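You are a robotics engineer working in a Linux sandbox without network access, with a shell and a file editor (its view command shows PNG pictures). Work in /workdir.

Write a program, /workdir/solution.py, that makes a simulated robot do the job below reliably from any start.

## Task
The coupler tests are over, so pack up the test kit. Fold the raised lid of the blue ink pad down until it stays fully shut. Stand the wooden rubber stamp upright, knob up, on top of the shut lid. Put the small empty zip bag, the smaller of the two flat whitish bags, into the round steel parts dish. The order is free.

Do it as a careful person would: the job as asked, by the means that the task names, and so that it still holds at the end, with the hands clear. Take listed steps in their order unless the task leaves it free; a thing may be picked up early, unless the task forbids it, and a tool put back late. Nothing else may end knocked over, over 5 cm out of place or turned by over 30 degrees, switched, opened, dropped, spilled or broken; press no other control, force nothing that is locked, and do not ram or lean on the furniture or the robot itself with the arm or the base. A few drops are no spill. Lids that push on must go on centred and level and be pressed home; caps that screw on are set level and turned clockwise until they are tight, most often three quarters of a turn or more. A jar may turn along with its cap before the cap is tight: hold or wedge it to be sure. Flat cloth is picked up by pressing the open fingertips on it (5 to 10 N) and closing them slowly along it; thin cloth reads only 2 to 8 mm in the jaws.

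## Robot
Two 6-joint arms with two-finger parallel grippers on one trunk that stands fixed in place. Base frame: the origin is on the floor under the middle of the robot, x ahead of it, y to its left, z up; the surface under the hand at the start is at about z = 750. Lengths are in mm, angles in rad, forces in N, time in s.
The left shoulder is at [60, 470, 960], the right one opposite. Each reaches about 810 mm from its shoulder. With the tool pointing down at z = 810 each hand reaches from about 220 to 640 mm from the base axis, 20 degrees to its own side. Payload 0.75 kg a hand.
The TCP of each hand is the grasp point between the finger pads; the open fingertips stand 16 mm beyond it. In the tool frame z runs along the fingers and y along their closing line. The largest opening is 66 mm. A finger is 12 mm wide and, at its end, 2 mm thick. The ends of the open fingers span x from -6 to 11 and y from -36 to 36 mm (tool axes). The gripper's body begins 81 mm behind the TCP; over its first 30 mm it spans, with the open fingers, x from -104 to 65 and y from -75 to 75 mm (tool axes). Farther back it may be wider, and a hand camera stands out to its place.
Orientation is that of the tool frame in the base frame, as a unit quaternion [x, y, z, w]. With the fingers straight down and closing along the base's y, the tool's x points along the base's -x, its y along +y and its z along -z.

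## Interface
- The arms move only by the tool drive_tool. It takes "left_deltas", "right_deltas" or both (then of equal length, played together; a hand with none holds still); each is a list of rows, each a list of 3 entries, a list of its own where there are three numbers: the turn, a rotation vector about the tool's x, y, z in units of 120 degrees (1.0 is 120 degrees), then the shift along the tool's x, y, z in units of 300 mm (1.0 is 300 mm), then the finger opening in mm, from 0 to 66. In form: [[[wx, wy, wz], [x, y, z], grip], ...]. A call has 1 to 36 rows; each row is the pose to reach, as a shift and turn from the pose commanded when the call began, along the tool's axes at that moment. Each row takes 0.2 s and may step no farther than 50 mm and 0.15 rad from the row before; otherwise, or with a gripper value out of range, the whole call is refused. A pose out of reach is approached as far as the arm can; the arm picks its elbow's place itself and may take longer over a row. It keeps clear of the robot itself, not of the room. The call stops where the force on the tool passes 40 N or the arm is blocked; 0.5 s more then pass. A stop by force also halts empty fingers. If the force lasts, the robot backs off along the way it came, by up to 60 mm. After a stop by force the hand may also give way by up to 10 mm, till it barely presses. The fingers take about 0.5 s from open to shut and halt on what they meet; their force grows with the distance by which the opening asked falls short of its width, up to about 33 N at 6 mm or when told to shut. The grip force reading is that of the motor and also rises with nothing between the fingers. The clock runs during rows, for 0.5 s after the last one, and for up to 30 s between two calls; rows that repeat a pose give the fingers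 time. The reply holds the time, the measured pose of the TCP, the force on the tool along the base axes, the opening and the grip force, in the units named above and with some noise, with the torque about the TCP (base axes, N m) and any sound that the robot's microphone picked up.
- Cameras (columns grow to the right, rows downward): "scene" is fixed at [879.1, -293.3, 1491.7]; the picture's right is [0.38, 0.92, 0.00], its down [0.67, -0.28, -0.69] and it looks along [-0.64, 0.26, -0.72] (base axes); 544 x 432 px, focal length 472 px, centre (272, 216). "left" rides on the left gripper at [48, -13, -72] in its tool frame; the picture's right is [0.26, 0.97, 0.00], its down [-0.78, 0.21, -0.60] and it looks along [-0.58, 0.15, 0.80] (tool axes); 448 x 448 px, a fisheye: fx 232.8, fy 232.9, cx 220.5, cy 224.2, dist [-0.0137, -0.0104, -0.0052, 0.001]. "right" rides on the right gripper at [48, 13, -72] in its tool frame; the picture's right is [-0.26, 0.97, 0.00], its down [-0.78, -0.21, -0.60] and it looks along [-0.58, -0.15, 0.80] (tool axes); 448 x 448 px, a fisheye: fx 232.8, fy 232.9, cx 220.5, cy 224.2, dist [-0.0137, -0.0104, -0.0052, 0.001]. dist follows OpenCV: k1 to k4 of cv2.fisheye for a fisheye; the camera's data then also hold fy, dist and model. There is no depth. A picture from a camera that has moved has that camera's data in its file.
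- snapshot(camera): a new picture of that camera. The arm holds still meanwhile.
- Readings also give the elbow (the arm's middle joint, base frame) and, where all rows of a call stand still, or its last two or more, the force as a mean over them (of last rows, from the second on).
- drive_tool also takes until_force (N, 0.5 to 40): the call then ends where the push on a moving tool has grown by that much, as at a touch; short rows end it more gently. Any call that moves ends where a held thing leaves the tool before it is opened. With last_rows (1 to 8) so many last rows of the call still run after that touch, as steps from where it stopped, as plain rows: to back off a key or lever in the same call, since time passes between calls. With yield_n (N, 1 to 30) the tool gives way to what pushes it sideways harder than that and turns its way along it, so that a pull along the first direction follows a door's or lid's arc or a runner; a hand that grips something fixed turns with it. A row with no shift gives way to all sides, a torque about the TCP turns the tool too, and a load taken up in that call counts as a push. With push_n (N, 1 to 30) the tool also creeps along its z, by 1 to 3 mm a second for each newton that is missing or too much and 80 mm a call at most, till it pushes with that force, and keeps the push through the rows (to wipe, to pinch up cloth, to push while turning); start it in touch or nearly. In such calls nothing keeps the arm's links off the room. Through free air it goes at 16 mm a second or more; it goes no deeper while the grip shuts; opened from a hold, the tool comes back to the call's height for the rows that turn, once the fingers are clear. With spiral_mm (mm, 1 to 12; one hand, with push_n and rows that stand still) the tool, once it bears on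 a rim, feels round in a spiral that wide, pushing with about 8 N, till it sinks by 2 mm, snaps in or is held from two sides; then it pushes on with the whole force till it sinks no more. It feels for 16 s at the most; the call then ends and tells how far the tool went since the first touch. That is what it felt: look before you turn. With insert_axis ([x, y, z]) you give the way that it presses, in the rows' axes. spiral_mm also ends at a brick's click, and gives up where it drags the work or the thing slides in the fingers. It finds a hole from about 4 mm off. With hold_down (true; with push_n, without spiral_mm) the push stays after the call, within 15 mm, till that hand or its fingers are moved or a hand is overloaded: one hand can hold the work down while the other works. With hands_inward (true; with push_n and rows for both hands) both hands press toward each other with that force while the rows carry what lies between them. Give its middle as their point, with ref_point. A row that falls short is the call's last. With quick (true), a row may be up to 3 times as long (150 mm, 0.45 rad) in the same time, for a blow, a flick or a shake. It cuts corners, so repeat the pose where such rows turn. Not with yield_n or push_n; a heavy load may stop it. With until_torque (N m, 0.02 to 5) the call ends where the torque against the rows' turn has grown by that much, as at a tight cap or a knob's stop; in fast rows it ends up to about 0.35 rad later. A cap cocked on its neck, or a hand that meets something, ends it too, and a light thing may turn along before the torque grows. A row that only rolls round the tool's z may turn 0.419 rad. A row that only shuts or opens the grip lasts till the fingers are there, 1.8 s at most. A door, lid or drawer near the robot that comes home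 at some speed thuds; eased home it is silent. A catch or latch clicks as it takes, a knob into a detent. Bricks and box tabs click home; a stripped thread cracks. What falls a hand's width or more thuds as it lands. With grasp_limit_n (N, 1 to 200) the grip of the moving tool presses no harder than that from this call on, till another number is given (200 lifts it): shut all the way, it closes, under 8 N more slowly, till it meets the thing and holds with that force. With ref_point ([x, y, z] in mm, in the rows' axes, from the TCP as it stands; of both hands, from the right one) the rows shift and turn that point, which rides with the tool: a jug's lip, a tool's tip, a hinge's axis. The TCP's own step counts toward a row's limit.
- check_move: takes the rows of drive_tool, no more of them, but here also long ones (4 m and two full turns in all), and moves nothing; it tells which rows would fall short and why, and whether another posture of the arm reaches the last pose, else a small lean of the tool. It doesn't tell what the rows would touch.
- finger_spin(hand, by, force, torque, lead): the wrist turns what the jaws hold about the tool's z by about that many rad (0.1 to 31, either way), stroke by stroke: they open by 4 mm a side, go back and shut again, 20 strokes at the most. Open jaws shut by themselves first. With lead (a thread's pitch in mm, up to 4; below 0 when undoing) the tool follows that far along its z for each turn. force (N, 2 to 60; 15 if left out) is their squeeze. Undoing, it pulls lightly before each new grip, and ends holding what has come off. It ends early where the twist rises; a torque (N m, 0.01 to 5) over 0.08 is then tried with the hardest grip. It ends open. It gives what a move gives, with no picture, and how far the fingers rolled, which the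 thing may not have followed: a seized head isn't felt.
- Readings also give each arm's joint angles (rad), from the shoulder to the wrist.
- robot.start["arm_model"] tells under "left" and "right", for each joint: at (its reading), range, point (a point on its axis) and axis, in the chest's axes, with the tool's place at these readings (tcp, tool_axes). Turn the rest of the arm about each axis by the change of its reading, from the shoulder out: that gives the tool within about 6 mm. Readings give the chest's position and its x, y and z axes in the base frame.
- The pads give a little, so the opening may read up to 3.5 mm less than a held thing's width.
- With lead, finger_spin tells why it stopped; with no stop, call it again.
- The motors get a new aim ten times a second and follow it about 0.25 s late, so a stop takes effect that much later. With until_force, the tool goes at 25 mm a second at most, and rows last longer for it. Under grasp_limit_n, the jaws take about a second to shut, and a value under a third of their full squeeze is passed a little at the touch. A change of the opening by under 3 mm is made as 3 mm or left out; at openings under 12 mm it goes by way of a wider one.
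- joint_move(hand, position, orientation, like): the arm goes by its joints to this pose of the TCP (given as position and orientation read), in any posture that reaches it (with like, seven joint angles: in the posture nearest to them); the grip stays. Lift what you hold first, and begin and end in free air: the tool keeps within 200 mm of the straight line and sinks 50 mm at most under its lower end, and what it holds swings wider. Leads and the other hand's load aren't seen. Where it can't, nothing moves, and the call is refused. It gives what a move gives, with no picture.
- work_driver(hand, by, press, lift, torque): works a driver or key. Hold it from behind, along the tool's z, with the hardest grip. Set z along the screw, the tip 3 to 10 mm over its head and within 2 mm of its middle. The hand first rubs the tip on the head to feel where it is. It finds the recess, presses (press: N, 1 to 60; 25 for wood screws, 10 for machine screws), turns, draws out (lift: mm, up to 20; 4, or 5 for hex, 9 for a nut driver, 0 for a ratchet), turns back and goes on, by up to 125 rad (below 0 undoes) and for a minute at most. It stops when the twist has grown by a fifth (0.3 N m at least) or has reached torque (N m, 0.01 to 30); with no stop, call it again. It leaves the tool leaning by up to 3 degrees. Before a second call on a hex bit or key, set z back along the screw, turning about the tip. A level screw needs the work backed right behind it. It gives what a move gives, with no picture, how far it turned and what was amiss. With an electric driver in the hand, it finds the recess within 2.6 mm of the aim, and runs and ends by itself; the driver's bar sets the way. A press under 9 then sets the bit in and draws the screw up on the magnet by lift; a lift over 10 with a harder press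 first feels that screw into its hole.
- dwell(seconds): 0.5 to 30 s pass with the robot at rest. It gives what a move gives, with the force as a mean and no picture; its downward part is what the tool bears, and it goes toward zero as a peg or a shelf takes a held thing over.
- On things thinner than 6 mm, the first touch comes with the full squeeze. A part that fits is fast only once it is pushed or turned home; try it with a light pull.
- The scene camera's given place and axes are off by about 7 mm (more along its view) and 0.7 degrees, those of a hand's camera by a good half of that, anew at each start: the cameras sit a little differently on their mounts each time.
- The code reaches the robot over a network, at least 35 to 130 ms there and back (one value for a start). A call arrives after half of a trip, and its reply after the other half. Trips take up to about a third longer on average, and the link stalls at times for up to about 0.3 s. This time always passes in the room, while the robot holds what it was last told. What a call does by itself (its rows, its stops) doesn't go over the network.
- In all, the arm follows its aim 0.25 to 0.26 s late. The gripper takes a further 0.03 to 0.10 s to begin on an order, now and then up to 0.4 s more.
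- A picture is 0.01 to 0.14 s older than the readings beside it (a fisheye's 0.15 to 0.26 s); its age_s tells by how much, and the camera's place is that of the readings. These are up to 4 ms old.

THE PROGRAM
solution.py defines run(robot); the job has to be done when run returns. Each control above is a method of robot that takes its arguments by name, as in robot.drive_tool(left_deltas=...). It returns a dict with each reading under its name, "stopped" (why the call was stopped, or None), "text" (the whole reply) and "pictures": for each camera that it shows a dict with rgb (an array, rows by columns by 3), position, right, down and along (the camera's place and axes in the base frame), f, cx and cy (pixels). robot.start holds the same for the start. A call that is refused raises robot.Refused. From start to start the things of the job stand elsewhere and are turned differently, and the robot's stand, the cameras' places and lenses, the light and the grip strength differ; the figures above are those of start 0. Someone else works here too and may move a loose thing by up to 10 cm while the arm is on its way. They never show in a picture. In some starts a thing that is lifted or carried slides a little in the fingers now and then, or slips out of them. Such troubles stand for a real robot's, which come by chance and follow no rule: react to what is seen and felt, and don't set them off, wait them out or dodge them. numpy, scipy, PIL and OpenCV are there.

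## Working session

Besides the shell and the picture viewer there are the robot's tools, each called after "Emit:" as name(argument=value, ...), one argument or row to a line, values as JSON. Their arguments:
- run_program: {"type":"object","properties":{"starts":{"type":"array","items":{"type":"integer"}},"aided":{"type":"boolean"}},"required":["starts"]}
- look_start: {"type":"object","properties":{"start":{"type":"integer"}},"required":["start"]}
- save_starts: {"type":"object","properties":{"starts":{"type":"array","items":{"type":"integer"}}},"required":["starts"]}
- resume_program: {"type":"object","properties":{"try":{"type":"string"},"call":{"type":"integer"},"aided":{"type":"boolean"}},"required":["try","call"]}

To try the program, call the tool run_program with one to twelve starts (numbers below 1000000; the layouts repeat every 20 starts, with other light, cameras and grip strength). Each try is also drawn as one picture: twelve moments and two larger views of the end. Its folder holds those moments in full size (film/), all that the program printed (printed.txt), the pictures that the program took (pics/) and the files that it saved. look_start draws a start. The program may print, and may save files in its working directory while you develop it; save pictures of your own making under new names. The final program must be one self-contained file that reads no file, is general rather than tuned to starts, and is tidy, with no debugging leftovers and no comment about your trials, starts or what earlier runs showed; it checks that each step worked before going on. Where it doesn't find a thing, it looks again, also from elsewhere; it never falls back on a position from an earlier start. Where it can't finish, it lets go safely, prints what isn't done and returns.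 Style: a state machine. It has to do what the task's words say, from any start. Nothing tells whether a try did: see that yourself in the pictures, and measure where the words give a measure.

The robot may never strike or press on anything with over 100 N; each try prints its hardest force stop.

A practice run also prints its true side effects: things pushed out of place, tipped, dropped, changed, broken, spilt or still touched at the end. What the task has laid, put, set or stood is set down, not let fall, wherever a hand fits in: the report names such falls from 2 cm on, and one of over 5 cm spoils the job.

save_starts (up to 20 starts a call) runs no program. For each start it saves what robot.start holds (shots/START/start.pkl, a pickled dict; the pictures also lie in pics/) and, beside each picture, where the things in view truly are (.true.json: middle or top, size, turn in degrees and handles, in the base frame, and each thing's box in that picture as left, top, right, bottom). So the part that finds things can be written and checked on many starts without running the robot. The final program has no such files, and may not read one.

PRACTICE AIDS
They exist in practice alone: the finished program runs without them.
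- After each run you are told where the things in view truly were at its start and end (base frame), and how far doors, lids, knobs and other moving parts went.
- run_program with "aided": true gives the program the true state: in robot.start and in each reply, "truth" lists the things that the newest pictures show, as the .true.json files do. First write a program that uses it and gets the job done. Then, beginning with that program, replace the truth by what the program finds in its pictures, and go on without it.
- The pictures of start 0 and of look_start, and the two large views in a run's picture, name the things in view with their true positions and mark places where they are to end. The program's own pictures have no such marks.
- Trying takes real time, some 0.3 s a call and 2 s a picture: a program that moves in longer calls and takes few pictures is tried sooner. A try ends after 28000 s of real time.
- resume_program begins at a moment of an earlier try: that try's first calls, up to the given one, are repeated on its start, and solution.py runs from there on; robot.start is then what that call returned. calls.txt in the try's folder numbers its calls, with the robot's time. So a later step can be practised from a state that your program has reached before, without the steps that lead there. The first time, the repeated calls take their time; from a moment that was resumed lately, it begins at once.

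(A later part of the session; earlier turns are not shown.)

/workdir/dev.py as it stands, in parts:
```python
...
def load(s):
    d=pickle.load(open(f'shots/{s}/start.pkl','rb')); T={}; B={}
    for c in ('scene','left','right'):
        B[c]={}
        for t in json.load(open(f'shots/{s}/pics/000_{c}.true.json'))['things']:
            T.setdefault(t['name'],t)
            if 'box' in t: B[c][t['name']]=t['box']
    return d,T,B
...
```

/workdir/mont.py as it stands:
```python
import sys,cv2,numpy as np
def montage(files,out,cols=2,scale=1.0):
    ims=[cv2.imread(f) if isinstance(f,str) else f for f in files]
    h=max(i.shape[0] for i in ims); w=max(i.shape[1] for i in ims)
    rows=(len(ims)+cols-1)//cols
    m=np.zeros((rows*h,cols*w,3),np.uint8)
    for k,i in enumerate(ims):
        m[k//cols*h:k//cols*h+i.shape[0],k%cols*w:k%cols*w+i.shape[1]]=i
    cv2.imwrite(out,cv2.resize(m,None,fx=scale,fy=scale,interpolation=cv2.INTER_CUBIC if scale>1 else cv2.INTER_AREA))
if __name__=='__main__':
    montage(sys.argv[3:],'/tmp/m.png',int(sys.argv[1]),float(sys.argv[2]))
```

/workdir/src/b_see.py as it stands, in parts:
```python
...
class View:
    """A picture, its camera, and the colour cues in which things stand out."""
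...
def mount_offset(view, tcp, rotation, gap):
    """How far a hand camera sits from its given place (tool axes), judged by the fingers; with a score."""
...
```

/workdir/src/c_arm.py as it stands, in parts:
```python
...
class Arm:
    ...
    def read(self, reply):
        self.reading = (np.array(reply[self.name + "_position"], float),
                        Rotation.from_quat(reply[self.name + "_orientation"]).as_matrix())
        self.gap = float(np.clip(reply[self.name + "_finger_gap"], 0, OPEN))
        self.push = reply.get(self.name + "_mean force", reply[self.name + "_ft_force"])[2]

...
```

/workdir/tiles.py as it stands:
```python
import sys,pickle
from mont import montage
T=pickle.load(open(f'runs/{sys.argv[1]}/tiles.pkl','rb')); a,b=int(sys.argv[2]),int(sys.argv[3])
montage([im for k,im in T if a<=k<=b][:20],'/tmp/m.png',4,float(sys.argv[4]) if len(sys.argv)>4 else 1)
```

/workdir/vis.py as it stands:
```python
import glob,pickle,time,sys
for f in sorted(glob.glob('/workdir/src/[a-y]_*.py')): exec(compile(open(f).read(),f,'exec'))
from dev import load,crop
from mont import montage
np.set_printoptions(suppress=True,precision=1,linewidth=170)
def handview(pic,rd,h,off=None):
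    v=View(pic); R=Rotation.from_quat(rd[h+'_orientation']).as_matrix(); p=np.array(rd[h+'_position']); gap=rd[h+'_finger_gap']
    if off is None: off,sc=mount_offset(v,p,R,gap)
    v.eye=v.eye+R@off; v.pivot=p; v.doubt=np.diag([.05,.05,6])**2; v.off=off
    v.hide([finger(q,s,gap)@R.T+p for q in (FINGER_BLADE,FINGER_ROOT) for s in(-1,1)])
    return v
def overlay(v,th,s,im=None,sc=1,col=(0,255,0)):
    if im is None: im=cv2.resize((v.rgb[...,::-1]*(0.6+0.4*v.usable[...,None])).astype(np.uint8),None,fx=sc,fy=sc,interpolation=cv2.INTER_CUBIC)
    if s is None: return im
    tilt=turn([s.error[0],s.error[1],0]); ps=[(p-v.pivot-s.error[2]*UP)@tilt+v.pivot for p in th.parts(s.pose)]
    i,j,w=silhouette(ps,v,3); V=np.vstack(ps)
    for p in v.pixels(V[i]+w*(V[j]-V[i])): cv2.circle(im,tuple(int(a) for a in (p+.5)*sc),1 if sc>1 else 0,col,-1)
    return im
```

```bash
cd /workdir && sed -n 1,150p runs/010_start0/out.txt | cut -c1-170
```

```text
0 == survey right
0  > ink pad search 0.95 [281.9 203.4 750. ] [279.    0.    0.  108.2] err [0.5 0.  3.2]
0  > ink pad search 0.94 [294.3 187.3 750. ] [280.1   0.    0.  106.4] err [1.3 1.5 0.2]
0  > ink pad search 0.96 [298.6 195.4 750. ] [274.4   0.    0.  112.5] err [ 2.1 -0.7 -2. ]
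0  > rubber stamp search none
0  > rubber stamp search 0.83 [ 289.5 -129.3  814. ] [122.4   0.    0.    0. ] err [-2.8  3.4  0. ]
0  > rubber stamp search 0.82 [289.9 -87.3 814. ] [118.4   0.    0.    0. ] err [ 1.2 -2.6 -0.3]
0  > steel dish search 0.69 [ 280.9 -258.   791. ] [0. 0. 0. 0.] err [ 0.4 -0.6  7.9]
0  > steel dish search none
0  > steel dish search 0.78 [ 261.7 -262.3  791. ] [0. 0. 0. 0.] err [ 1.4 -1.2  1.8]
0  > zip bag search 0.81 [ 618. -102.  753.] [6. 0. 0. 0.] err [0. 0. 0.]
0 == choose right
0 == search right
0 == reach_lid right
1     r 15 [ 280.5 -467.1  998.5] gap 66.1 F [12.2  0.3  5.4]
2     l 7 [336.9 197.9 925.2] gap 66.1 F [ 1.5 -0.3  5.5]
3  > ink pad refind 0.96 [280.7 183.9 750. ] [280.1   0.    0.  110. ] err [ 1.2  2.5 -1.7]
4     l 5 [373.3 197.6 864.9] gap 0.0 F [-2.2  1.4  4.4]
5  > ink pad refind 0.96 [278.8 182.1 750. ] [280.1   0.    0.  111. ] err [-0.3  1.1 -1.1]
6     l 8 [373.6 199.1 811.5] gap 0.0 F [ 2.7 -1.   6.3]
7  > ink pad refind 0.94 [278.8 182.  750. ] [279.9   0.    0.  111.3] err [0.3 0.2 0.2]
7 == fold_lid left
8     l 4 [364.7 198.6 807.3] gap 0.0 F [ 5.7 -4.5  1.4]
9     l 4 [357.8 198.3 805.1] gap 0.0 F [ 9.8 -8.  -7.7]
10     l 5 [357.1 195.8 817.9] gap 0.0 F [10.5 -7.3 -7.9]
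11     l 3 [350.9 194.1 822.5] gap 0.0 F [10.3 -8.5 -6.6]
12     l 3 [346.1 193.1 825. ] gap 0.0 F [ 9.9 -9.  -7.5]
13  > ink pad refind 0.96 [277.7 182.6 750. ] [280.    0.    0.   99.2] err [ 0.1 -0.3 -0. ]
14     l 3 [341.2 193.6 829.1] gap 0.0 F [ 9.6 -9.8 -7.9]
15     l 3 [334.1 192.8 831.1] gap 0.0 F [ 10.5 -10.   -7.4]
16     l 3 [326.7 192.6 833.3] gap 0.0 F [ 9.4 -9.5 -5. ]
17     l 3 [322.5 190.  833. ] gap 0.0 F [ 9.  -8.9 -5.1]
18  > ink pad refind 0.91 [276.5 182.9 750. ] [279.9   0.    0.   81.6] err [ 0.3 -0.1 -0. ]
19     l 3 [314.9 189.5 833.8] gap 0.0 F [ 10.1 -10.7  -4. ]
20     l 3 [310.5 189.3 832. ] gap 0.0 F [ 10.1 -10.1  -5.4]
21     l 3 [304.1 188.8 830.1] gap 0.0 F [10.  -9.8 -4.9]
22     l 3 [297.3 186.1 828. ] gap 0.0 F [  9.5 -10.6  -5.7]
23  > ink pad refind 0.97 [275.4 183.1 750. ] [280.    0.    0.   55.9] err [-0.1  0.6  0.5]
24     l 3 [292.8 185.3 826.2] gap 0.0 F [ 8.4 -9.1 -6. ]
25     l 3 [287.8 185.3 822.7] gap 0.0 F [ 8.8 -9.6 -3.8]
26     l 3 [283.6 184.6 819.2] gap 0.0 F [ 7.  -8.6 -3.6]
27     l 3 [279.6 182.4 818.4] gap 0.0 F [ 4.8 -5.5  1. ]
28  > ink pad refind 0.94 [274.7 183.  750. ] [280.    0.    0.   36.9] err [-0.1  0.1  0.2]
29     l 4 [276.6 180.3 815.2] gap 0.0 F [1.  0.3 5.7]
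30     l 4 [272.5 182.4 803.8] gap 0.0 F [ 1.9 -0.5  5. ]
31     l 3 [269.2 181.6 799.9] gap 0.0 F [ 2.1 -1.5  5.5]
32     l 2 [267.4 181.9 795.4] gap 0.0 F [-2.6  3.1  3.7]
33     l 2 [268.2 182.  795. ] gap 0.0 F [ 1.9 -1.6  5.5]
34     l 3 [266.7 181.3 790.6] gap 0.0 F [ 2.8 -2.3  5.2]
35     l 2 [265.6 181.5 788.2] gap 0.0 F [ 2.1 -1.8  5.5]
35 == press_lid left
36     l 3 [265.4 181.3 786.1] gap 0.0 F [ 1.7 -1.   6.2]
37     l 3 [265.6 180.7 785.7] gap 0.0 F [ 0.8 -0.1 11.1]
38     l 3 [265.9 180.2 785.6] gap 0.0 F [-1.1  1.9 17.1]
39     l 11 [260.7 188.4 818.2] gap 0.0 F [ -0.4   0.4 -10.1]
40     l 5 [261.  188.2 848.3] gap 0.0 F [ 0.5  0.5 -9.7]
41  > ink pad refind 0.88 [273.9 182.  750. ] [280.    0.    0.    2.6] err [-1.6 -0.1  1.1]
41 == choose left
41 == search left
41 == reach_stamp left
42     l 5 [262.1 187.1 902.8] gap 0.0 F [ 0.5 -0.7 -8.6]
43     l 15 [276.6 -88.4 923.9] gap 65.7 F [-6.6 18.6 -1.6]
44  > rubber stamp search 0.81 [270.5 -92.4 814. ] [123.8   0.    0.    0. ] err [ 4.8 -1.6  0.2]
44  > rubber stamp refind 0.81 [270.5 -92.4 814. ] [123.8   0.    0.    0. ] err [ 4.8 -1.6  0.2]
45     l 6 [269.4 -90.3 862.8] gap 65.7 F [ 0.6 -3.   5.1]
46  > rubber stamp refind 0.89 [272.1 -94.2 814. ] [123.8   0.    0.    0. ] err [-0.8  0.1  0.3]
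47     l 8 [274.9 -98.5 809.3] gap 65.7 F [-0.6 -1.   4.2]
48  > rubber stamp refind 0.81 [272.8 -96.1 814. ] [123.7   0.    0.    0. ] err [-1.1 -0.7 -0.6]
48 == grip_stamp left
49     l 2 [274.9 -98.4 808.8] gap 35.7 F [ 1.  -3.8  4.9]
50     l 2 [275.1 -98.4 808.8] gap 21.7 F [ 1.1 -3.5  5.3]
51     l 8 [272.7 -90.8 822.8] gap 21.7 F [-0.  -0.2 -8.3]
51 == carry_stamp left
52     l 4 [272.5 -90.9 836.7] gap 21.7 F [-0.1 -0.8 -8.3]
53     l 15 [276.3 181.2 840.1] gap 21.7 F [ 6.3 -9.3 -6.3]
54  > held 0.39 [278.3 182.8 848. ] [139.7   3.2  -5.    0. ] err [-0. -0. -0.] moved [ 3.8 -0.7  2.7] [ 0.4  3.6 -4.3]
54  > ink pad refind 0.94 [276.3 191.1 750. ] [279.9   0.    0.   -0.6] err [ 2.  -0.  -2.8]
54 == set_stamp left
55     l 3 [277.8 188.2 837.1] gap 21.7 F [  6.4 -10.9  -5.1]
56  > held 0.49 [280.7 190.1 840.6] [141.2   4.   -5.    0. ] err [ 0. -0. -0.] moved [ 4.6 -0.4  1. ] [ 0.6  4.3 -4.5]
56  > ink pad refind 0.95 [275.2 190.5 750. ] [279.9   0.    0.    3.4] err [-1.3  1.3  2.6]
57     l 3 [277.3 188.2 835.8] gap 21.7 F [  6.9 -10.3  -4.6]
58     l 3 [278.  187.1 836.3] gap 21.7 F [ 3.3 -5.8 -1.8]
59     l 3 [279.2 185.9 836.2] gap 21.7 F [ 3.3 -4.5  1.6]
60     l 3 [279.7 184.9 836.5] gap 21.7 F [ 1.8 -3.2  4.5]
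61     l 3 [280.2 184.5 835.5] gap 21.7 F [ 1.1 -1.4  6.2]
62     l 3 [280.  184.9 832.5] gap 21.7 F [-0.5 -1.2  6.3]
63     l 3 [280.2 184.6 830.8] gap 21.7 F [ 0.5 -0.5  6.3]
64     l 3 [280.7 184.5 828.7] gap 21.7 F [ 2.  -1.9  8. ]
65     l 3 [281.6 183.2 828.3] gap 21.7 F [ 0.5 -2.1 10.1]
66     l 3 [282.5 182.1 827.1] gap 21.3 F [-0.4 -1.3 11.7]
67     l 3 [282.5 181.2 826.6] gap 21.3 F [ 1.1 -2.7 14.5]
68     l 3 [282.9 180.7 826.3] gap 21.3 F [-0.1 -1.6 18.6]
69     l 2 [283.2 180.7 826.6] gap 21.3 F [ 2.3 -1.4  0.8]
70     l 2 [283.1 180.7 826.6] gap 32.3 F [ 2.1 -1.2  0.7]
71     l 2 [283.1 180.7 826.5] gap 66.1 F [ 2.4 -1.3  0.6]
72     l 11 [276.3 190.2 887.1] gap 66.1 F [ 1.5 -0.3 -9.6]
72 == check_stamp left
73  > rubber stamp refind 0.95 [279.8 181.4 831. ] [141.   0.   0.   0.] err [-0.9  0.   2.2]
73  > ink pad refind 0.88 [274.4 190.2 750. ] [280.    0.    0.    7.9] err [0.2 0.3 0. ]
73 !! the stamp does not stand well on the lid
73 == recover left
74     l 4 [275.8 189.9 915.2] gap 66.1 F [ 1.6 -0.2 -9.4]
74 == choose left
74 == search left
74 == reach_stamp left
75     l 7 [279.2 183.5 946.8] gap 66.1 F [-7.  10.  -2.5]
76  > rubber stamp refind 0.94 [277.6 181.5 831. ] [141.   0.   0.   0.] err [-0.5  0.1  1.4]
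77     l 5 [281.8 178.1 878.6] gap 66.1 F [ 1.2 -1.1  5.6]
78  > rubber stamp refind 0.95 [278.8 181.  831. ] [140.6   0.    0.    0. ] err [ 0.4 -0.6  0.3]
79     l 9 [280.9 178.4 822.1] gap 66.1 F [ 1.8 -1.   5.8]
80  > rubber stamp refind 0.87 [278.3 180.7 831. ] [140.3   0.    0.    0. ] err [ 0.2  0.3 -2.6]
81     l 2 [278.6 179.2 821.1] gap 66.1 F [ 2.8 -3.8  0.4]
82     l 2 [278.3 181.5 820.7] gap 66.1 F [-1.6  0.  -3.2]
83     l 2 [278.7 181.5 820.9] gap 66.1 F [ 1.6 -0.7 -6.5]
84     l 2 [279.7 178.8 823.2] gap 66.1 F [ 4.9 -5.7 -6.3]
84 == grip_stamp left
85     l 2 [280.  178.9 823.6] gap 36.1 F [ 3.6 -3.4 -8.4]
86     l 2 [280.2 178.4 824.1] gap 21.7 F [ 3.  -2.5 -3.4]
87     l 5 [278.7 179.5 839.1] gap 21.7 F [ -0.5   0.1 -10.6]
87 == carry_stamp left
88     l 3 [276.3 188.4 838. ] gap 21.7 F [  7.5 -11.3  -5.7]
89  > held 0.74 [276.7 189.8 844.7] [140.1   0.7  -3.    0. ] err [-0. -0.  0.] moved [ 2.1 -0.8 -0.3] [ 0.   1.1 -2.1]
89  > ink pad refind 0.94 [275.1 188.5 750. ] [279.9   0.    0.    4. ] err [ 0.  -0.1  1.2]
89 == set_stamp left
90     l 2 [276.9 188.1 830.7] gap 21.7 F [  8.9 -10.4  -6.1]
91  > held 0.75 [276.  190.7 839.6] [139.7   0.3   1.5   0. ] err [ 0.  0. -0.] moved [-1.  1.  1.] [-0.5  0.2  1.5]
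91  > ink pad refind 0.96 [274.7 187.8 750. ] [279.8   0.    0.    3.9] err [ 0.   0.1 -0.2]
92     l 3 [276.2 188.5 829.5] gap 21.7 F [ 7.8 -9.3 -4.7]
93     l 3 [276.3 187.6 829.5] gap 21.7 F [ 6.5 -8.2 -2.8]
94     l 3 [276.4 186.8 829.3] gap 21.7 F [ 6.1 -6.6 -0.7]
95     l 3 [277.  186.  829.5] gap 21.7 F [ 3.7 -4.4  1.3]
96     l 3 [277.5 185.5 828.9] gap 21.7 F [ 2.2 -3.5  4.2]
97     l 3 [277.6 185.3 828.5] gap 21.7 F [ 1.8 -1.1  5.6]
98     l 3 [277.8 184.6 826. ] gap 21.7 F [ 1.3 -0.3  6.3]
99     l 3 [278.6 183.7 825.3] gap 21.7 F [0.1 1.  9.3]
100     l 3 [279.8 182.4 824.1] gap 21.3 F [ 0.3  0.4 11.5]
101     l 3 [280.4 182.3 823.6] gap 21.3 F [ 0.7  0.3 17.1]
102     l 3 [280.5 181.9 820.6] gap 20.1 F [-0.5  1.8 16.3]
103     l 3 [280.5 182.3 816.5] gap 19.0 F [-0.1  1.1 12. ]
104     l 3 [280.3 182.4 814.4] gap 18.2 F [ 0.7  1.6 11.6]
105     l 3 [280.5 182.4 811.2] gap 17.5 F [ 1.8 -0.3 11.6]
105 !! the stamp meets nothing to stand on
105 == recover left
105 == carry_stamp left
106     l 8 [272.8 191.2 834.8] gap 17.1 F [ -0.3  -0.1 -10.3]
107     l 3 [275.8 187.7 842.8] gap 17.1 F [-4.9  7.1 -2.2]
108  > held 0.41 [269.4 203.  863.1] [139.4   8.7  11.7   0. ] err [ 0.  0. -0.] moved [-5.6 12.9 11.6] [-0.2  8.9 11.5]
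108  > ink pad refind 0.96 [270.2 192.5 750. ] [280.    0.    0.    5.1] err [0.5 0.4 0.6]
108 == set_stamp left
```

```bash
cd /workdir && python3 tiles.py 010_start0 3 85
```

```text
(no output)
```

View /tmp/m.png

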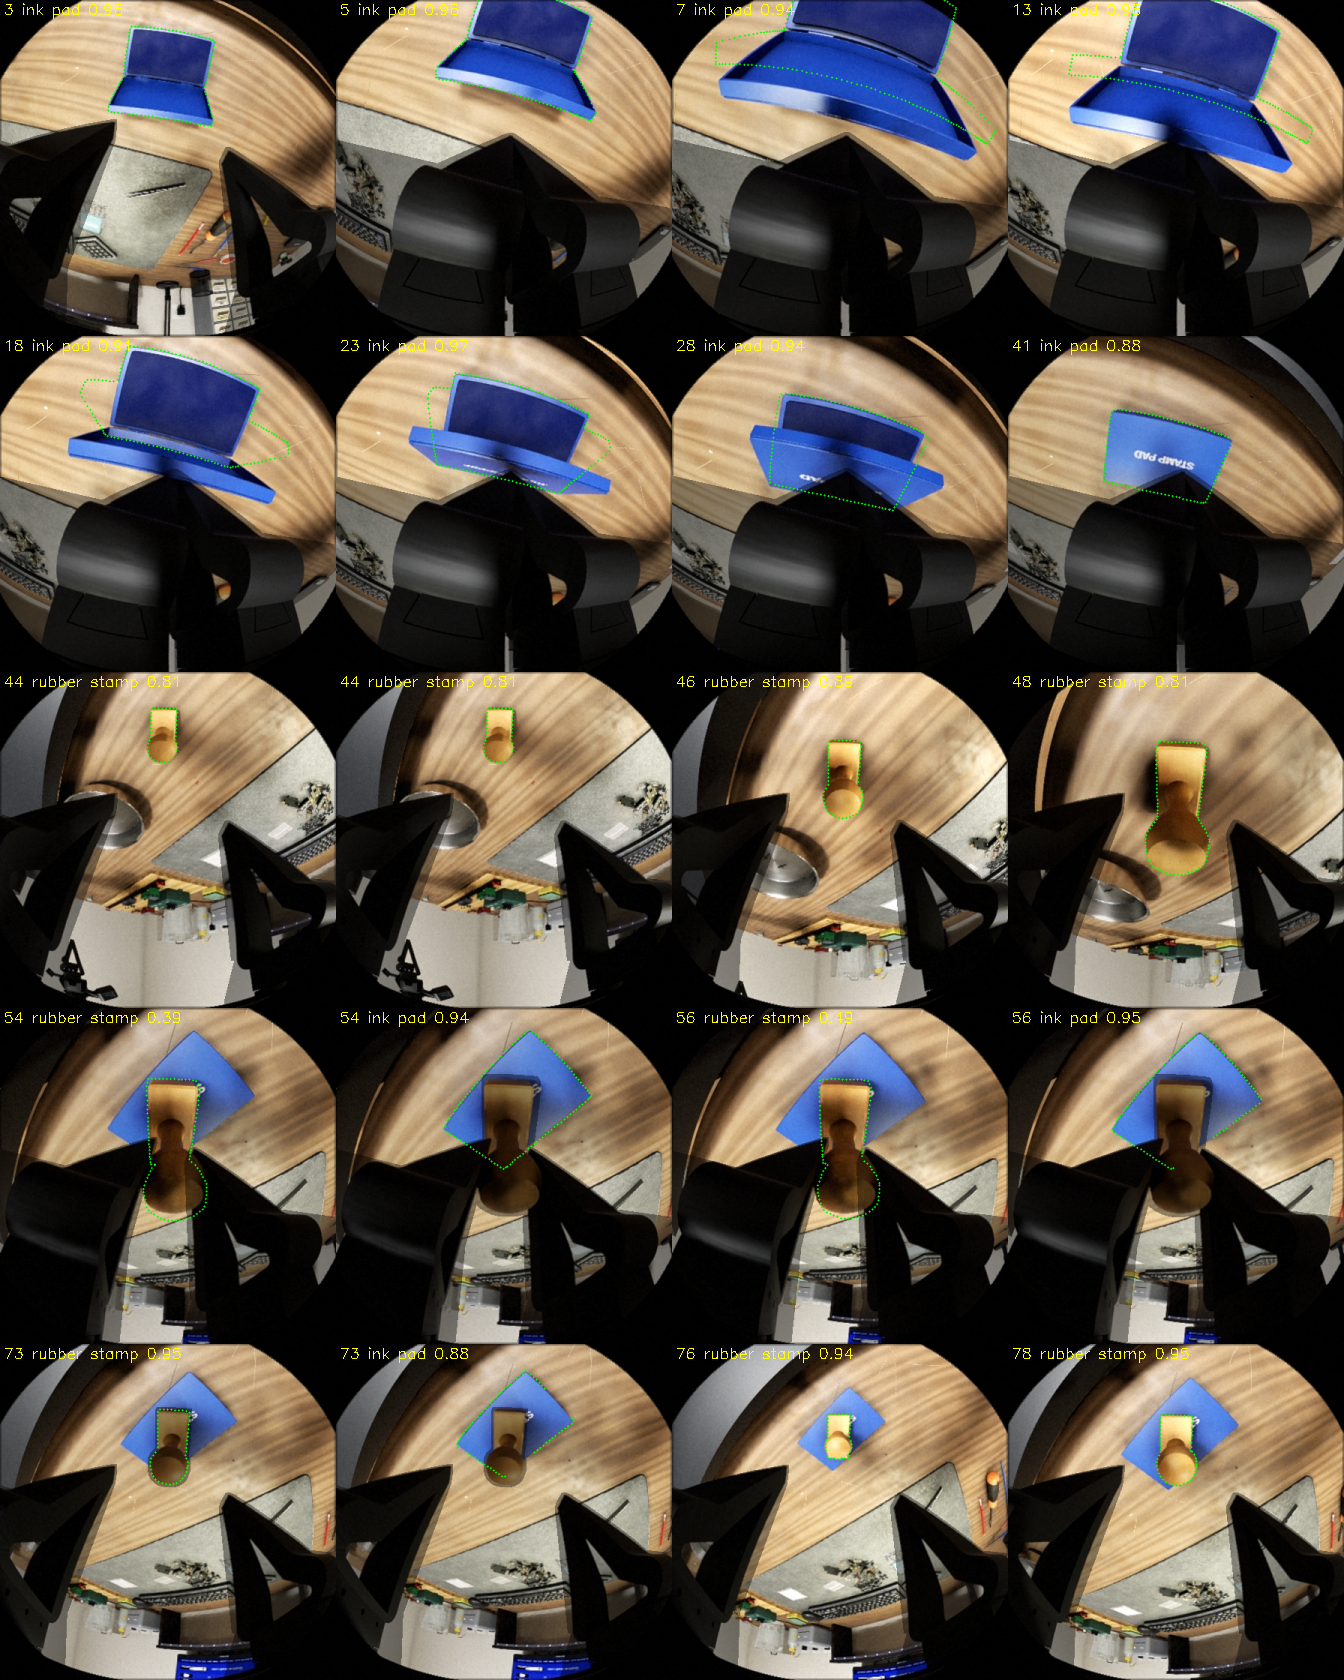

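```bash
cd /workdir && cat > rp.py <<'E'
exec(open('vis.py').read())
def getlog(run): return pickle.load(open(f'runs/{run}/log.pkl','rb'))
def shots(run):
    """yield k,hand,view,reading,truth for hand pictures"""
    L=getlog(run); rd=L[0][2]; off={}; T={}
    for h in('left','right'):
        p=np.array(rd[h+'_position']); R=Rotation.from_quat(rd[h+'_orientation']).as_matrix()
        off[h]=mount_offset(View(rd['pictures'][h]),p,R,rd[h+'_finger_gap'])
    for k,(n,kw,r) in enumerate(L):
        if isinstance(r,str): continue
        for t in r.get('truth',[]): T[t['name']]=t
        if n=='drive_tool': rd=r
        if n=='snapshot' and kw['camera']!='scene':
            h=kw['camera']; pic=r['pictures'][h]
            if rd[h+'_finger_gap']>32 and off[h][1]<.85:
                o=mount_offset(View(pic),np.array(rd[h+'_position']),Rotation.from_quat(rd[h+'_orientation']).as_matrix(),rd[h+'_finger_gap'])
                if o[1]>off[h][1]: off[h]=o
            yield k,h,handview(pic,rd,h,off[h][0]),rd,dict(T)
E
cat > t17.py <<'E'
exec(open('rp.py').read())
ims=[]
for run,ks in(('010_start0',(54,91,41,73)),('010_start15',())):
  for k,h,v,rd,T in shots(run):
    if k in ks:
        g=np.clip(255*(v.rgb/255)**0.6,0,255).astype(np.uint8)[...,::-1]
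        ims.append(cv2.resize(g[40:320,90:370],None,fx=2.5,fy=2.5,interpolation=cv2.INTER_CUBIC))
        print(k,T['rubber stamp'],T['ink pad lid'])
montage(ims,'/tmp/m.png',2,1)
E
python3 t17.py; grep -v '^[0-9]*     ' runs/010_start15/out.txt | cut -c1-170 | sed -n 10,60p
```

```text
41 {'name': 'rubber stamp', 'centre': [278.0, -85.0, 788.0], 'size': [60.0, 28.0, 76.0], 'yaw': -59.0, 'tilt': 0, 'foot_top_z': [750.0, 826.0]} {'name': 'ink pad lid', 'centre': [280.0, 195.0, 766.0], 'handles': [[246.0, 190.0, 763.0]], 'moves': 'turns', 'axis': [-0.14, 0.99, 0.0], 'pivot': [315.0, 200.0, 759.0], 'now': -0.0, 'shut_open': [0.0, 178.0]}
54 {'name': 'rubber stamp', 'centre': [277.0, 192.0, 821.0], 'size': [60.0, 28.0, 76.0], 'yaw': -43.0, 'tilt': 3, 'foot_top_z': [782.0, 860.0]} {'name': 'ink pad lid', 'centre': [280.0, 195.0, 766.0], 'handles': [[246.0, 190.0, 763.0]], 'moves': 'turns', 'axis': [-0.14, 0.99, 0.0], 'pivot': [315.0, 200.0, 759.0], 'now': -0.0, 'shut_open': [0.0, 178.0]}
73 {'name': 'rubber stamp', 'centre': [282.0, 189.0, 806.0], 'size': [60.0, 28.0, 76.0], 'yaw': -41.0, 'tilt': 0, 'foot_top_z': [768.0, 844.0]} {'name': 'ink pad lid', 'centre': [280.0, 195.0, 766.0], 'handles': [[246.0, 190.0, 763.0]], 'moves': 'turns', 'axis': [-0.14, 0.99, 0.0], 'pivot': [315.0, 200.0, 759.0], 'now': -0.0, 'shut_open': [0.0, 178.0]}
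91 {'name': 'rubber stamp', 'centre': [280.0, 199.0, 813.0], 'size': [60.0, 28.0, 76.0], 'yaw': -41.0, 'tilt': 2, 'foot_top_z': [773.0, 852.0]} {'name': 'ink pad lid', 'centre': [280.0, 195.0, 766.0], 'handles': [[246.0, 190.0, 763.0]], 'moves': 'turns', 'axis': [-0.14, 0.99, 0.0], 'pivot': [316.0, 200.0, 759.0], 'now': -0.0, 'shut_open': [0.0, 178.0]}
0  > steel dish search 0.75 [ 262.4 -276.9  791. ] [0. 0. 0. 0.] err [-1.1 -0.7 -1.2]
0  > zip bag search 0.81 [ 567. -141.  753.] [6. 0. 0. 0.] err [0. 0. 0.]
0 == choose right
0 == search right
0 == reach_lid right
3  > ink pad refind 0.95 [273.2  85.4 750. ] [172.8   0.    0.  109.8] err [ 0.2 -0.7 -4.7]
3  > rubber stamp search none
3  > rubber stamp refind none
5  > ink pad refind 0.93 [277.1  79.1 750. ] [173.1   0.    0.  109.4] err [-0.6 -0.   0.6]
7  > ink pad refind 0.81 [277.6  80.2 750. ] [173.1   0.    0.  111.3] err [1.9 0.2 0.2]
7 == fold_lid left
13  > ink pad refind 0.82 [276.1  82.4 750. ] [172.5   0.    0.  101. ] err [-1.  -0.2  0.9]
18  > ink pad refind 0.88 [274.1  82.5 750. ] [171.7   0.    0.   80.8] err [-0.5 -0.1 -0.9]
23  > ink pad refind 0.95 [272.   83.1 750. ] [171.9   0.    0.   56.1] err [0.7 0.3 0.2]
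28  > ink pad refind 0.93 [270.5  84.2 750. ] [172.    0.    0.   35.3] err [ 1.1 -0.1  0.8]
35 == press_lid left
41  > ink pad refind 0.96 [268.2  86.  750. ] [171.8   0.    0.    2.1] err [-0.1 -0.5 -0.3]
41 == choose left
41 == search left
41 == reach_stamp left
44  > rubber stamp search 0.9 [260.8  -2.5 814. ] [83.5  0.   0.   0. ] err [-0.6  0.1  0.8]
44  > rubber stamp refind 0.9 [260.8  -2.5 814. ] [83.5  0.   0.   0. ] err [-0.6  0.1  0.8]
46  > rubber stamp refind 0.95 [261.4  -4.2 814. ] [83.5  0.   0.   0. ] err [-0.2  0.1  0.5]
48  > rubber stamp refind 0.77 [260.9  -5.9 814. ] [83.7  0.   0.   0. ] err [-0.7  0.1 -0.1]
48 == grip_stamp left
51 == carry_stamp left
54  > held 0.29 [276.6  82.8 840.7] [90.6 10.  -4.5  0. ] err [-0. -0.  0.] moved [ 9.7 -5.5 -1.2] [ 1.6  9.7 -3.3]
54  > ink pad search 0.8 [268.5  84.7 750. ] [351.6   0.    0.    0.2] err [ 0.   0.1 -3.4]
54  > ink pad refind 0.8 [268.5  84.7 750. ] [351.6   0.    0.    0.2] err [ 0.   0.1 -3.4]
54 == set_stamp left
56  > held 0.44 [278.4  81.1 836.1] [89.8  8.8 -1.1  0. ] err [-0. -0.  0.] moved [ 9.3 -4.1 -3.1] [ 0.7  8.9 -1.1]
56  > ink pad refind 0.86 [267.2  84.1 750. ] [351.4   0.    0.   -7.9] err [-0.3  0.9 -0.5]
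75 == check_stamp left
76  > rubber stamp refind 0.81 [272.   77.1 831. ] [88.5  0.   0.   0. ] err [ 1.  -0.7  3.1]
76  > ink pad refind 0.82 [267.1  86.7 750. ] [351.4   0.    0.   -2.1] err [ 0.3  0.8 -3. ]
76 == choose left
76 == search left
76 == reach_bag left
80  > zip bag refind 0.84 [ 561. -150.  753.] [6. 0. 0. 0.] err [0. 0. 0.]
82  > level [-1.2 -0.8  0.5]
82  > zip bag refind 0.83 [ 564. -153.  753.] [6. 0. 0. 0.] err [0. 0. 0.]
84  > level [-0.5  0.2 -1. ]
84  > zip bag refind 0.64 [ 562.5 -151.5  753. ] [6. 0. 0. 0.] err [0. 0. 0.]
84 == pinch_bag right
97 == carry_bag right
99  > steel dish refind 0.8 [ 270.4 -273.1  791. ] [0. 0. 0. 0.] err [4.2 0.3 0.3]
101  > steel dish refind 0.78 [ 270. -274.  791.] [0. 0. 0. 0.] err [-0.3  0.5  0.3]
101 == drop_bag right
104  > steel dish search 0.64 [ 271.4 -277.4  791. ] [0. 0. 0. 0.] err [-2.  -0.1 -0.5]
104  > steel dish refind 0.64 [ 271.4 -277.4  791. ] [0. 0. 0. 0.] err [-2.  -0.1 -0.5]
109 == check_bag right
```

View /tmp/m.png

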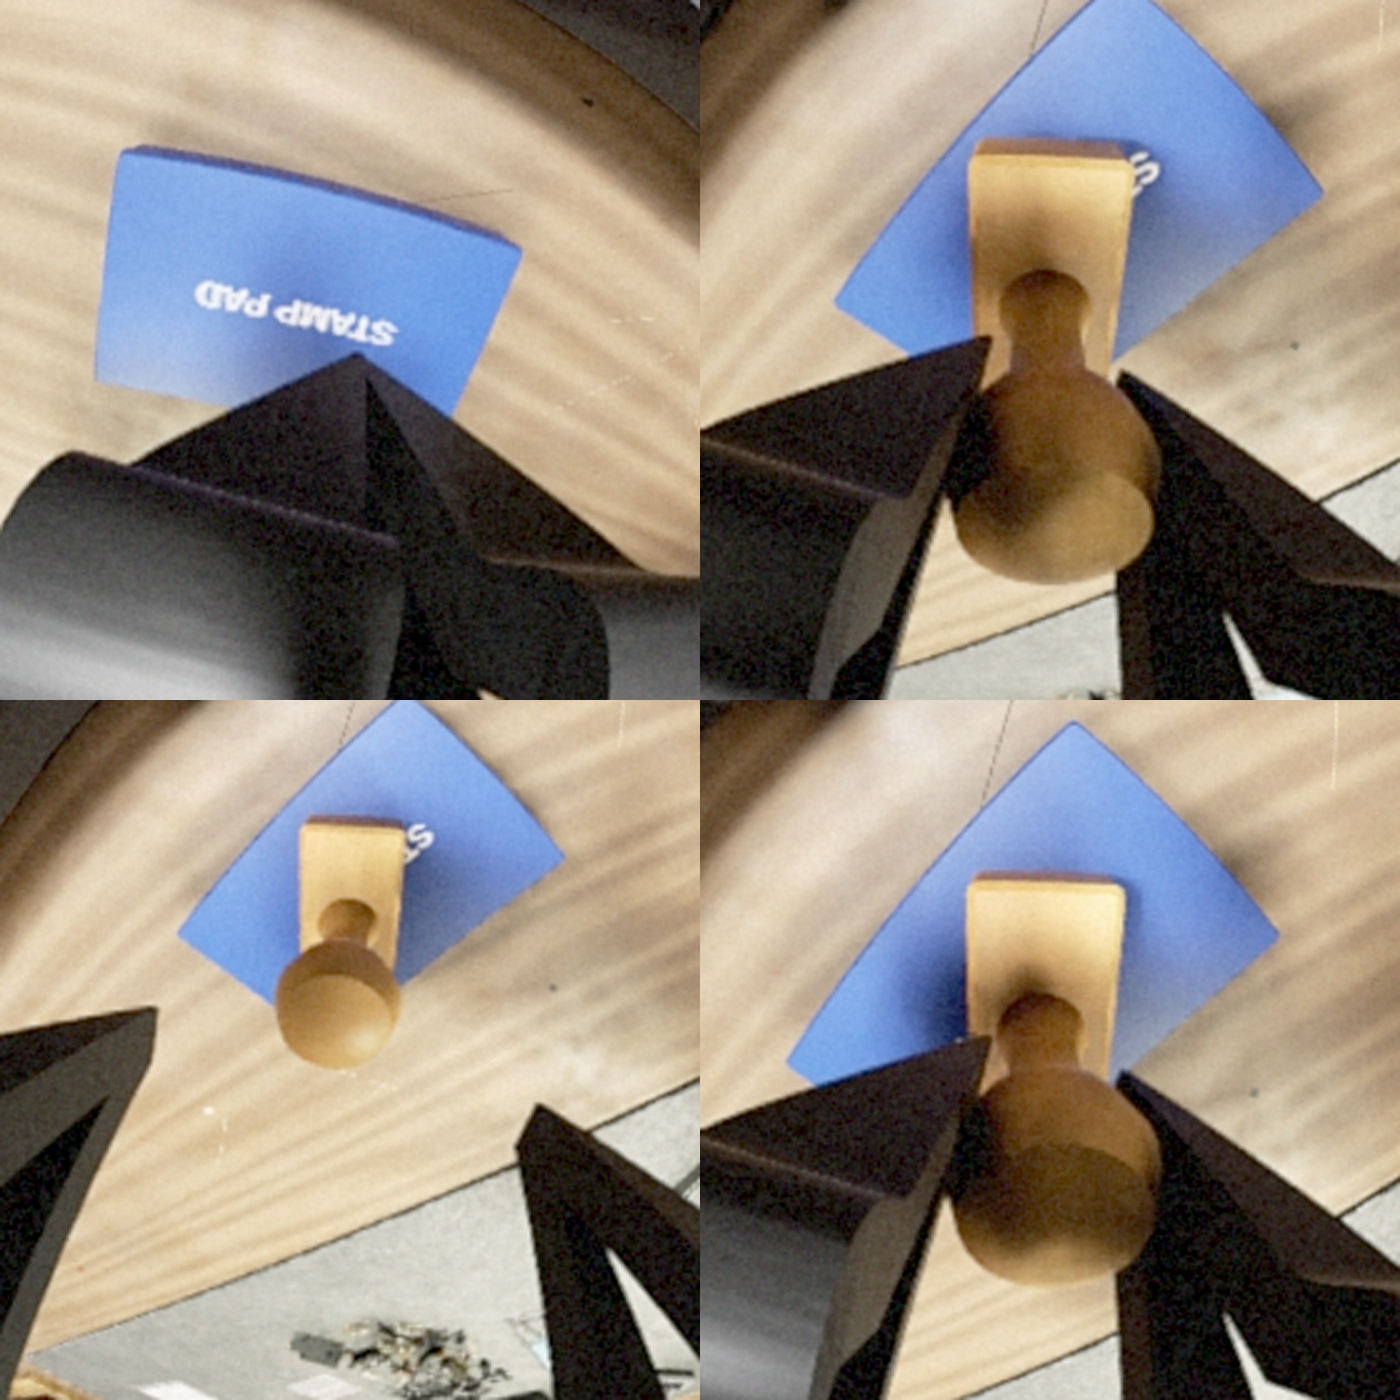

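```bash
cd /workdir && cat > tr.py <<'E'
import sys,pickle,numpy as np
L=pickle.load(open(f'runs/{sys.argv[1]}/log.pkl','rb')); a,b=int(sys.argv[2]),int(sys.argv[3]); last=None; T={}
for k,(n,kw,r) in enumerate(L):
    if isinstance(r,str): continue
    for t in r.get('truth',[]): T[t['name']]=t
    g=lambda n,*ks:[(list(map(int,T[n][q])) if isinstance(T[n].get(q),list) else T[n].get(q)) for q in ks] if n in T else None
    row=('pad',g('ink pad','centre','yaw','tilt'),g('ink pad lid','now'),'st',g('rubber stamp','centre','yaw','tilt'),'bag',g('zip bag','centre','lies_open'),'dish',g('steel parts dish','centre'))
    if row!=last and a<=k<=b: print(k,*row)
    last=row
E
python3 tr.py 010_start15 0 80;  sed -n '/^76 == reach_bag/,/^116 /p' runs/010_start15/out.txt | cut -c1-150
```

```text
0 pad [[273, 84, 757], 177.0, 0] [110.5] st [[262, -6, 788], 88.0, 0] bag [[563, -152, 754], 1.0] dish [[272, -278, 771]]
8 pad [[273, 84, 757], 177.0, 0] [110.1] st [[262, -6, 788], 88.0, 0] bag [[563, -152, 754], 1.0] dish [[272, -278, 771]]
9 pad [[273, 84, 757], 177.0, 0] [110.0] st [[262, -6, 788], 88.0, 0] bag [[563, -152, 754], 1.0] dish [[272, -278, 771]]
10 pad [[273, 84, 757], 177.0, 0] [107.3] st [[262, -6, 788], 88.0, 0] bag [[563, -152, 754], 1.0] dish [[272, -278, 771]]
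11 pad [[273, 84, 757], 177.0, 0] [103.6] st [[262, -6, 788], 88.0, 0] bag [[563, -152, 754], 1.0] dish [[272, -278, 771]]
12 pad [[273, 84, 757], 177.0, 0] [99.2] st [[262, -6, 788], 88.0, 0] bag [[563, -152, 754], 1.0] dish [[272, -278, 771]]
14 pad [[273, 85, 757], 177.0, 0] [94.4] st [[262, -6, 788], 88.0, 0] bag [[563, -152, 754], 1.0] dish [[272, -278, 771]]
15 pad [[273, 85, 757], 176.0, 0] [90.0] st [[262, -6, 788], 88.0, 0] bag [[563, -152, 754], 1.0] dish [[272, -278, 771]]
16 pad [[273, 85, 757], 176.0, 0] [85.8] st [[262, -6, 788], 88.0, 0] bag [[563, -152, 754], 1.0] dish [[272, -278, 771]]
17 pad [[273, 85, 757], 176.0, 0] [80.4] st [[262, -6, 788], 88.0, 0] bag [[563, -152, 754], 1.0] dish [[272, -278, 771]]
18 pad [[273, 85, 757], 176.0, 0] [80.2] st [[262, -6, 788], 88.0, 0] bag [[563, -152, 754], 1.0] dish [[272, -278, 771]]
19 pad [[273, 85, 757], 176.0, 0] [73.4] st [[262, -6, 788], 88.0, 0] bag [[563, -152, 754], 1.0] dish [[272, -278, 771]]
20 pad [[273, 85, 757], 176.0, 0] [67.6] st [[262, -6, 788], 88.0, 0] bag [[563, -152, 754], 1.0] dish [[272, -278, 771]]
21 pad [[273, 85, 757], 176.0, 0] [62.4] st [[262, -6, 788], 88.0, 0] bag [[563, -152, 754], 1.0] dish [[272, -278, 771]]
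22 pad [[273, 85, 757], 176.0, 0] [55.7] st [[262, -6, 788], 88.0, 0] bag [[563, -152, 754], 1.0] dish [[272, -278, 771]]
24 pad [[273, 85, 757], 176.0, 0] [49.8] st [[262, -6, 788], 88.0, 0] bag [[563, -152, 754], 1.0] dish [[272, -278, 771]]
25 pad [[273, 85, 757], 176.0, 0] [45.3] st [[262, -6, 788], 88.0, 0] bag [[563, -152, 754], 1.0] dish [[272, -278, 771]]
26 pad [[273, 85, 757], 176.0, 0] [37.9] st [[262, -6, 788], 88.0, 0] bag [[563, -152, 754], 1.0] dish [[272, -278, 771]]
27 pad [[273, 85, 757], 176.0, 0] [33.9] st [[262, -6, 788], 88.0, 0] bag [[563, -152, 754], 1.0] dish [[272, -278, 771]]
29 pad [[273, 85, 757], 176.0, 0] [24.8] st [[262, -6, 788], 88.0, 0] bag [[563, -152, 754], 1.0] dish [[272, -278, 771]]
30 pad [[273, 85, 757], 176.0, 0] [20.4] st [[262, -6, 788], 88.0, 0] bag [[563, -152, 754], 1.0] dish [[272, -278, 771]]
31 pad [[273, 85, 757], 176.0, 0] [16.8] st [[262, -6, 788], 88.0, 0] bag [[563, -152, 754], 1.0] dish [[272, -278, 771]]
32 pad [[273, 85, 757], 176.0, 0] [14.6] st [[262, -6, 788], 88.0, 0] bag [[563, -152, 754], 1.0] dish [[272, -278, 771]]
33 pad [[273, 85, 757], 176.0, 0] [13.7] st [[262, -6, 788], 88.0, 0] bag [[563, -152, 754], 1.0] dish [[272, -278, 771]]
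34 pad [[273, 85, 757], 176.0, 0] [4.7] st [[262, -6, 788], 88.0, 0] bag [[563, -152, 754], 1.0] dish [[272, -278, 771]]
35 pad [[273, 85, 757], 176.0, 0] [2.3] st [[262, -6, 788], 88.0, 0] bag [[563, -152, 754], 1.0] dish [[272, -278, 771]]
36 pad [[273, 85, 757], 176.0, 0] [-0.0] st [[262, -6, 788], 88.0, 0] bag [[563, -152, 754], 1.0] dish [[272, -278, 771]]
38 pad [[273, 84, 757], 176.0, 0] [-0.0] st [[262, -6, 788], 88.0, 0] bag [[563, -152, 754], 1.0] dish [[272, -278, 771]]
39 pad [[271, 88, 757], 176.0, 0] [-0.0] st [[262, -6, 788], 88.0, 0] bag [[563, -152, 754], 1.0] dish [[272, -278, 771]]
51 pad [[271, 88, 757], 176.0, 0] [-0.0] st [[259, 1, 813], 88.0, 0] bag [[563, -152, 754], 1.0] dish [[272, -278, 771]]
52 pad [[271, 88, 757], 176.0, 0] [-0.0] st [[259, 1, 815], 88.0, 0] bag [[563, -152, 754], 1.0] dish [[272, -278, 771]]
53 pad [[271, 88, 757], 176.0, 0] [-0.0] st [[268, 87, 817], 93.0, 2] bag [[563, -152, 754], 1.0] dish [[272, -278, 771]]
55 pad [[271, 88, 757], 176.0, 0] [-0.0] st [[270, 83, 818], 93.0, 3] bag [[563, -152, 754], 1.0] dish [[272, -278, 771]]
57 pad [[271, 88, 757], 176.0, 0] [-0.0] st [[270, 82, 818], 93.0, 3] bag [[563, -152, 754], 1.0] dish [[272, -278, 771]]
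58 pad [[271, 88, 757], 176.0, 0] [-0.0] st [[271, 81, 818], 93.0, 4] bag [[563, -152, 754], 1.0] dish [[272, -278, 771]]
59 pad [[271, 88, 757], 176.0, 0] [-0.0] st [[271, 81, 817], 93.0, 4] bag [[563, -152, 754], 1.0] dish [[272, -278, 771]]
60 pad [[271, 88, 757], 176.0, 0] [-0.0] st [[272, 80, 817], 93.0, 4] bag [[563, -152, 754], 1.0] dish [[272, -278, 771]]
61 pad [[271, 88, 757], 176.0, 0] [-0.0] st [[272, 79, 817], 93.0, 5] bag [[563, -152, 754], 1.0] dish [[272, -278, 771]]
62 pad [[271, 88, 757], 176.0, 0] [-0.0] st [[272, 79, 816], 93.0, 5] bag [[563, -152, 754], 1.0] dish [[272, -278, 771]]
63 pad [[271, 88, 757], 176.0, 0] [-0.0] st [[273, 79, 816], 93.0, 5] bag [[563, -152, 754], 1.0] dish [[272, -278, 771]]
64 pad [[271, 88, 757], 176.0, 0] [-0.0] st [[273, 78, 814], 93.0, 5] bag [[563, -152, 754], 1.0] dish [[272, -278, 771]]
65 pad [[271, 88, 757], 176.0, 0] [-0.0] st [[273, 78, 811], 93.0, 5] bag [[563, -152, 754], 1.0] dish [[272, -278, 771]]
66 pad [[271, 88, 757], 176.0, 0] [-0.0] st [[273, 78, 809], 93.0, 5] bag [[563, -152, 754], 1.0] dish [[272, -278, 771]]
67 pad [[271, 88, 757], 176.0, 0] [-0.0] st [[273, 77, 808], 93.0, 5] bag [[563, -152, 754], 1.0] dish [[272, -278, 771]]
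68 pad [[271, 88, 757], 176.0, 0] [-0.0] st [[273, 77, 808], 93.0, 4] bag [[563, -152, 754], 1.0] dish [[272, -278, 771]]
69 pad [[271, 88, 757], 176.0, 0] [-0.0] st [[274, 77, 807], 93.0, 2] bag [[563, -152, 754], 1.0] dish [[272, -278, 771]]
70 pad [[271, 88, 757], 176.0, 0] [-0.0] st [[274, 76, 806], 93.0, 1] bag [[563, -152, 754], 1.0] dish [[272, -278, 771]]
71 pad [[271, 88, 757], 176.0, 0] [-0.0] st [[274, 76, 806], 93.0, 0] bag [[563, -152, 754], 1.0] dish [[272, -278, 771]]
76 == reach_bag left
77     l 4 [268.7  83.7 905.9] gap 65.7 F [ 0.4  0.9 -8.3]
78     l 16 [ 277.1  469.5 1001.2] gap 65.7 F [ 2.1 -1.  -8.1]
79     r 15 [ 541.1 -157.   899.8] gap 36.0 F [-12.5  -8.5   0.7]
80  > zip bag refind 0.84 [ 561. -150.  753.] [6. 0. 0. 0.] err [0. 0. 0.]
81     r 5 [ 559.3 -147.9  823. ] gap 36.0 F [-20.6 -12.8   1.1]
82  > level [-1.2 -0.8  0.5]
82  > zip bag refind 0.83 [ 564. -153.  753.] [6. 0. 0. 0.] err [0. 0. 0.]
83     r 7 [ 569.4 -149.6  782.7] gap 36.0 F [-21.6 -13.1   3.4]
84  > level [-0.5  0.2 -1. ]
84  > zip bag refind 0.64 [ 562.5 -151.5  753. ] [6. 0. 0. 0.] err [0. 0. 0.]
84 == pinch_bag right
85     r 2 [ 572.1 -146.7  779.9] gap 36.0 F [5.5 4.  3.6]
86     r 2 [ 569.7 -148.   776.9] gap 36.0 F [1.4 2.1 3.1]
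87     r 3 [ 567.7 -148.8  771.7] gap 36.0 F [-7.8 -4.4  4.3]
88     r 3 [ 568.1 -148.5  771.6] gap 36.0 F [-3.4 -2.   5. ]
89     r 3 [ 568.5 -148.3  771.7] gap 36.0 F [-2.2 -1.8  7. ]
90     r 3 [ 568.7 -148.3  771.6] gap 36.0 F [-9.7 -6.2  9.7]
91     r 3 [ 569.4 -147.8  771.4] gap 36.0 F [-14.8  -9.7  11.3]
92     r 3 [ 570.4 -147.2  771.4] gap 36.0 F [-20.3 -12.6  12.7]
93     r 2 [ 571.6 -146.2  771.1] gap 29.4 F [-12.9  -8.4  12.6]
94     r 2 [ 572.5 -146.   771.2] gap 19.2 F [ 4.8  2.1 12.7]
95     r 2 [ 572.3 -145.8  771.5] gap 12.0 F [-7.7 -5.3 10.6]
96     r 2 [ 572.6 -145.6  771.2] gap 3.3 F [12.1  6.7 13. ]
97     r 10 [ 560.7 -152.8  791.9] gap 1.5 F [ 3.9  2.3 -8.1]
97 == carry_bag right
98     r 20 [ 264.7 -278.4  858.3] gap 1.5 F [10.1  7.9 -3.9]
99  > steel dish refind 0.8 [ 270.4 -273.1  791. ] [0. 0. 0. 0.] err [4.2 0.3 0.3]
100     r 4 [ 269.7 -274.9  839.9] gap 1.5 F [-7.1 -7.9  3.1]
101  > steel dish refind 0.78 [ 270. -274.  791.] [0. 0. 0. 0.] err [-0.3  0.5  0.3]
101 == drop_bag right
102     r 7 [ 274.6 -268.8  795.4] gap 1.5 F [2.6 1.2 7.4]
103     r 2 [ 269.4 -273.8  790.9] gap 1.5 F [2.  2.2 5.3]
104  > steel dish search 0.64 [ 271.4 -277.4  791. ] [0. 0. 0. 0.] err [-2.  -0.1 -0.5]
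104  > steel dish refind 0.64 [ 271.4 -277.4  791. ] [0. 0. 0. 0.] err [-2.  -0.1 -0.5]
105     r 2 [ 269.1 -274.   790.5] gap 7.2 F [0.4 0.1 5.1]
106     r 2 [ 268.8 -274.4  790.4] gap 16.2 F [-0.9 -1.1  3.4]
107     r 2 [ 268.9 -274.2  790.3] gap 28.2 F [1.4 1.5 4.1]
108     r 2 [ 268.5 -274.6  790.2] gap 44.1 F [-1.9 -2.   4. ]
109     r 10 [ 263.8 -280.4  853.7] gap 44.1 F [ 0.3  0.5 -9.9]
109 == check_bag right
110  > steel dish refind 0.74 [ 269.9 -275.1  791. ] [0. 0. 0. 0.] err [1.3 0.5 0.2]
110  > zip bag find_stripe 0.62 [ 264.3 -276.9  764. ] [0. 0. 0. 0.] err [0. 0. 0.]
110 == choose right
110 == review right
111     r 5 [ 264.9 -279.4  903.7] gap 44.1 F [ 1.2  0.  -9.1]
112     r 11 [ 277.5 -467.6  993.6] gap 44.1 F [ 2.9  0.8 -8.5]
113     l 16 [270.4  79.  929.7] gap 65.7 F [-6.4 13.1 -2.6]
113 == check_stamp left
114  > rubber stamp refind 0.88 [271.  79. 831.] [88.1  0.   0.   0. ] err [-0.3 -0.5  1.1]
114  > ink pad search 0.94 [269.1  94.8 750. ] [171.5   0.    0.    1.3] err [ 0.1 -0.  -1.2]
114  > ink pad refind 0.94 [269.1  94.8 750. ] [171.5   0.    0.    1.3] err [ 0.1 -0.  -1.2]
114 !! the stamp does not stand well on the lid
114 == recover left
114 == choose left
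114 == search left
114 == reach_stamp left
115     l 7 [268.9  80.5 943.3] gap 65.7 F [-2.2  3.  -7.6]
116  > rubber stamp refind 0.89 [270.8  79.7 831. ] [88.2  0.   0.   0. ] err [0.1 0.  0.3]
```

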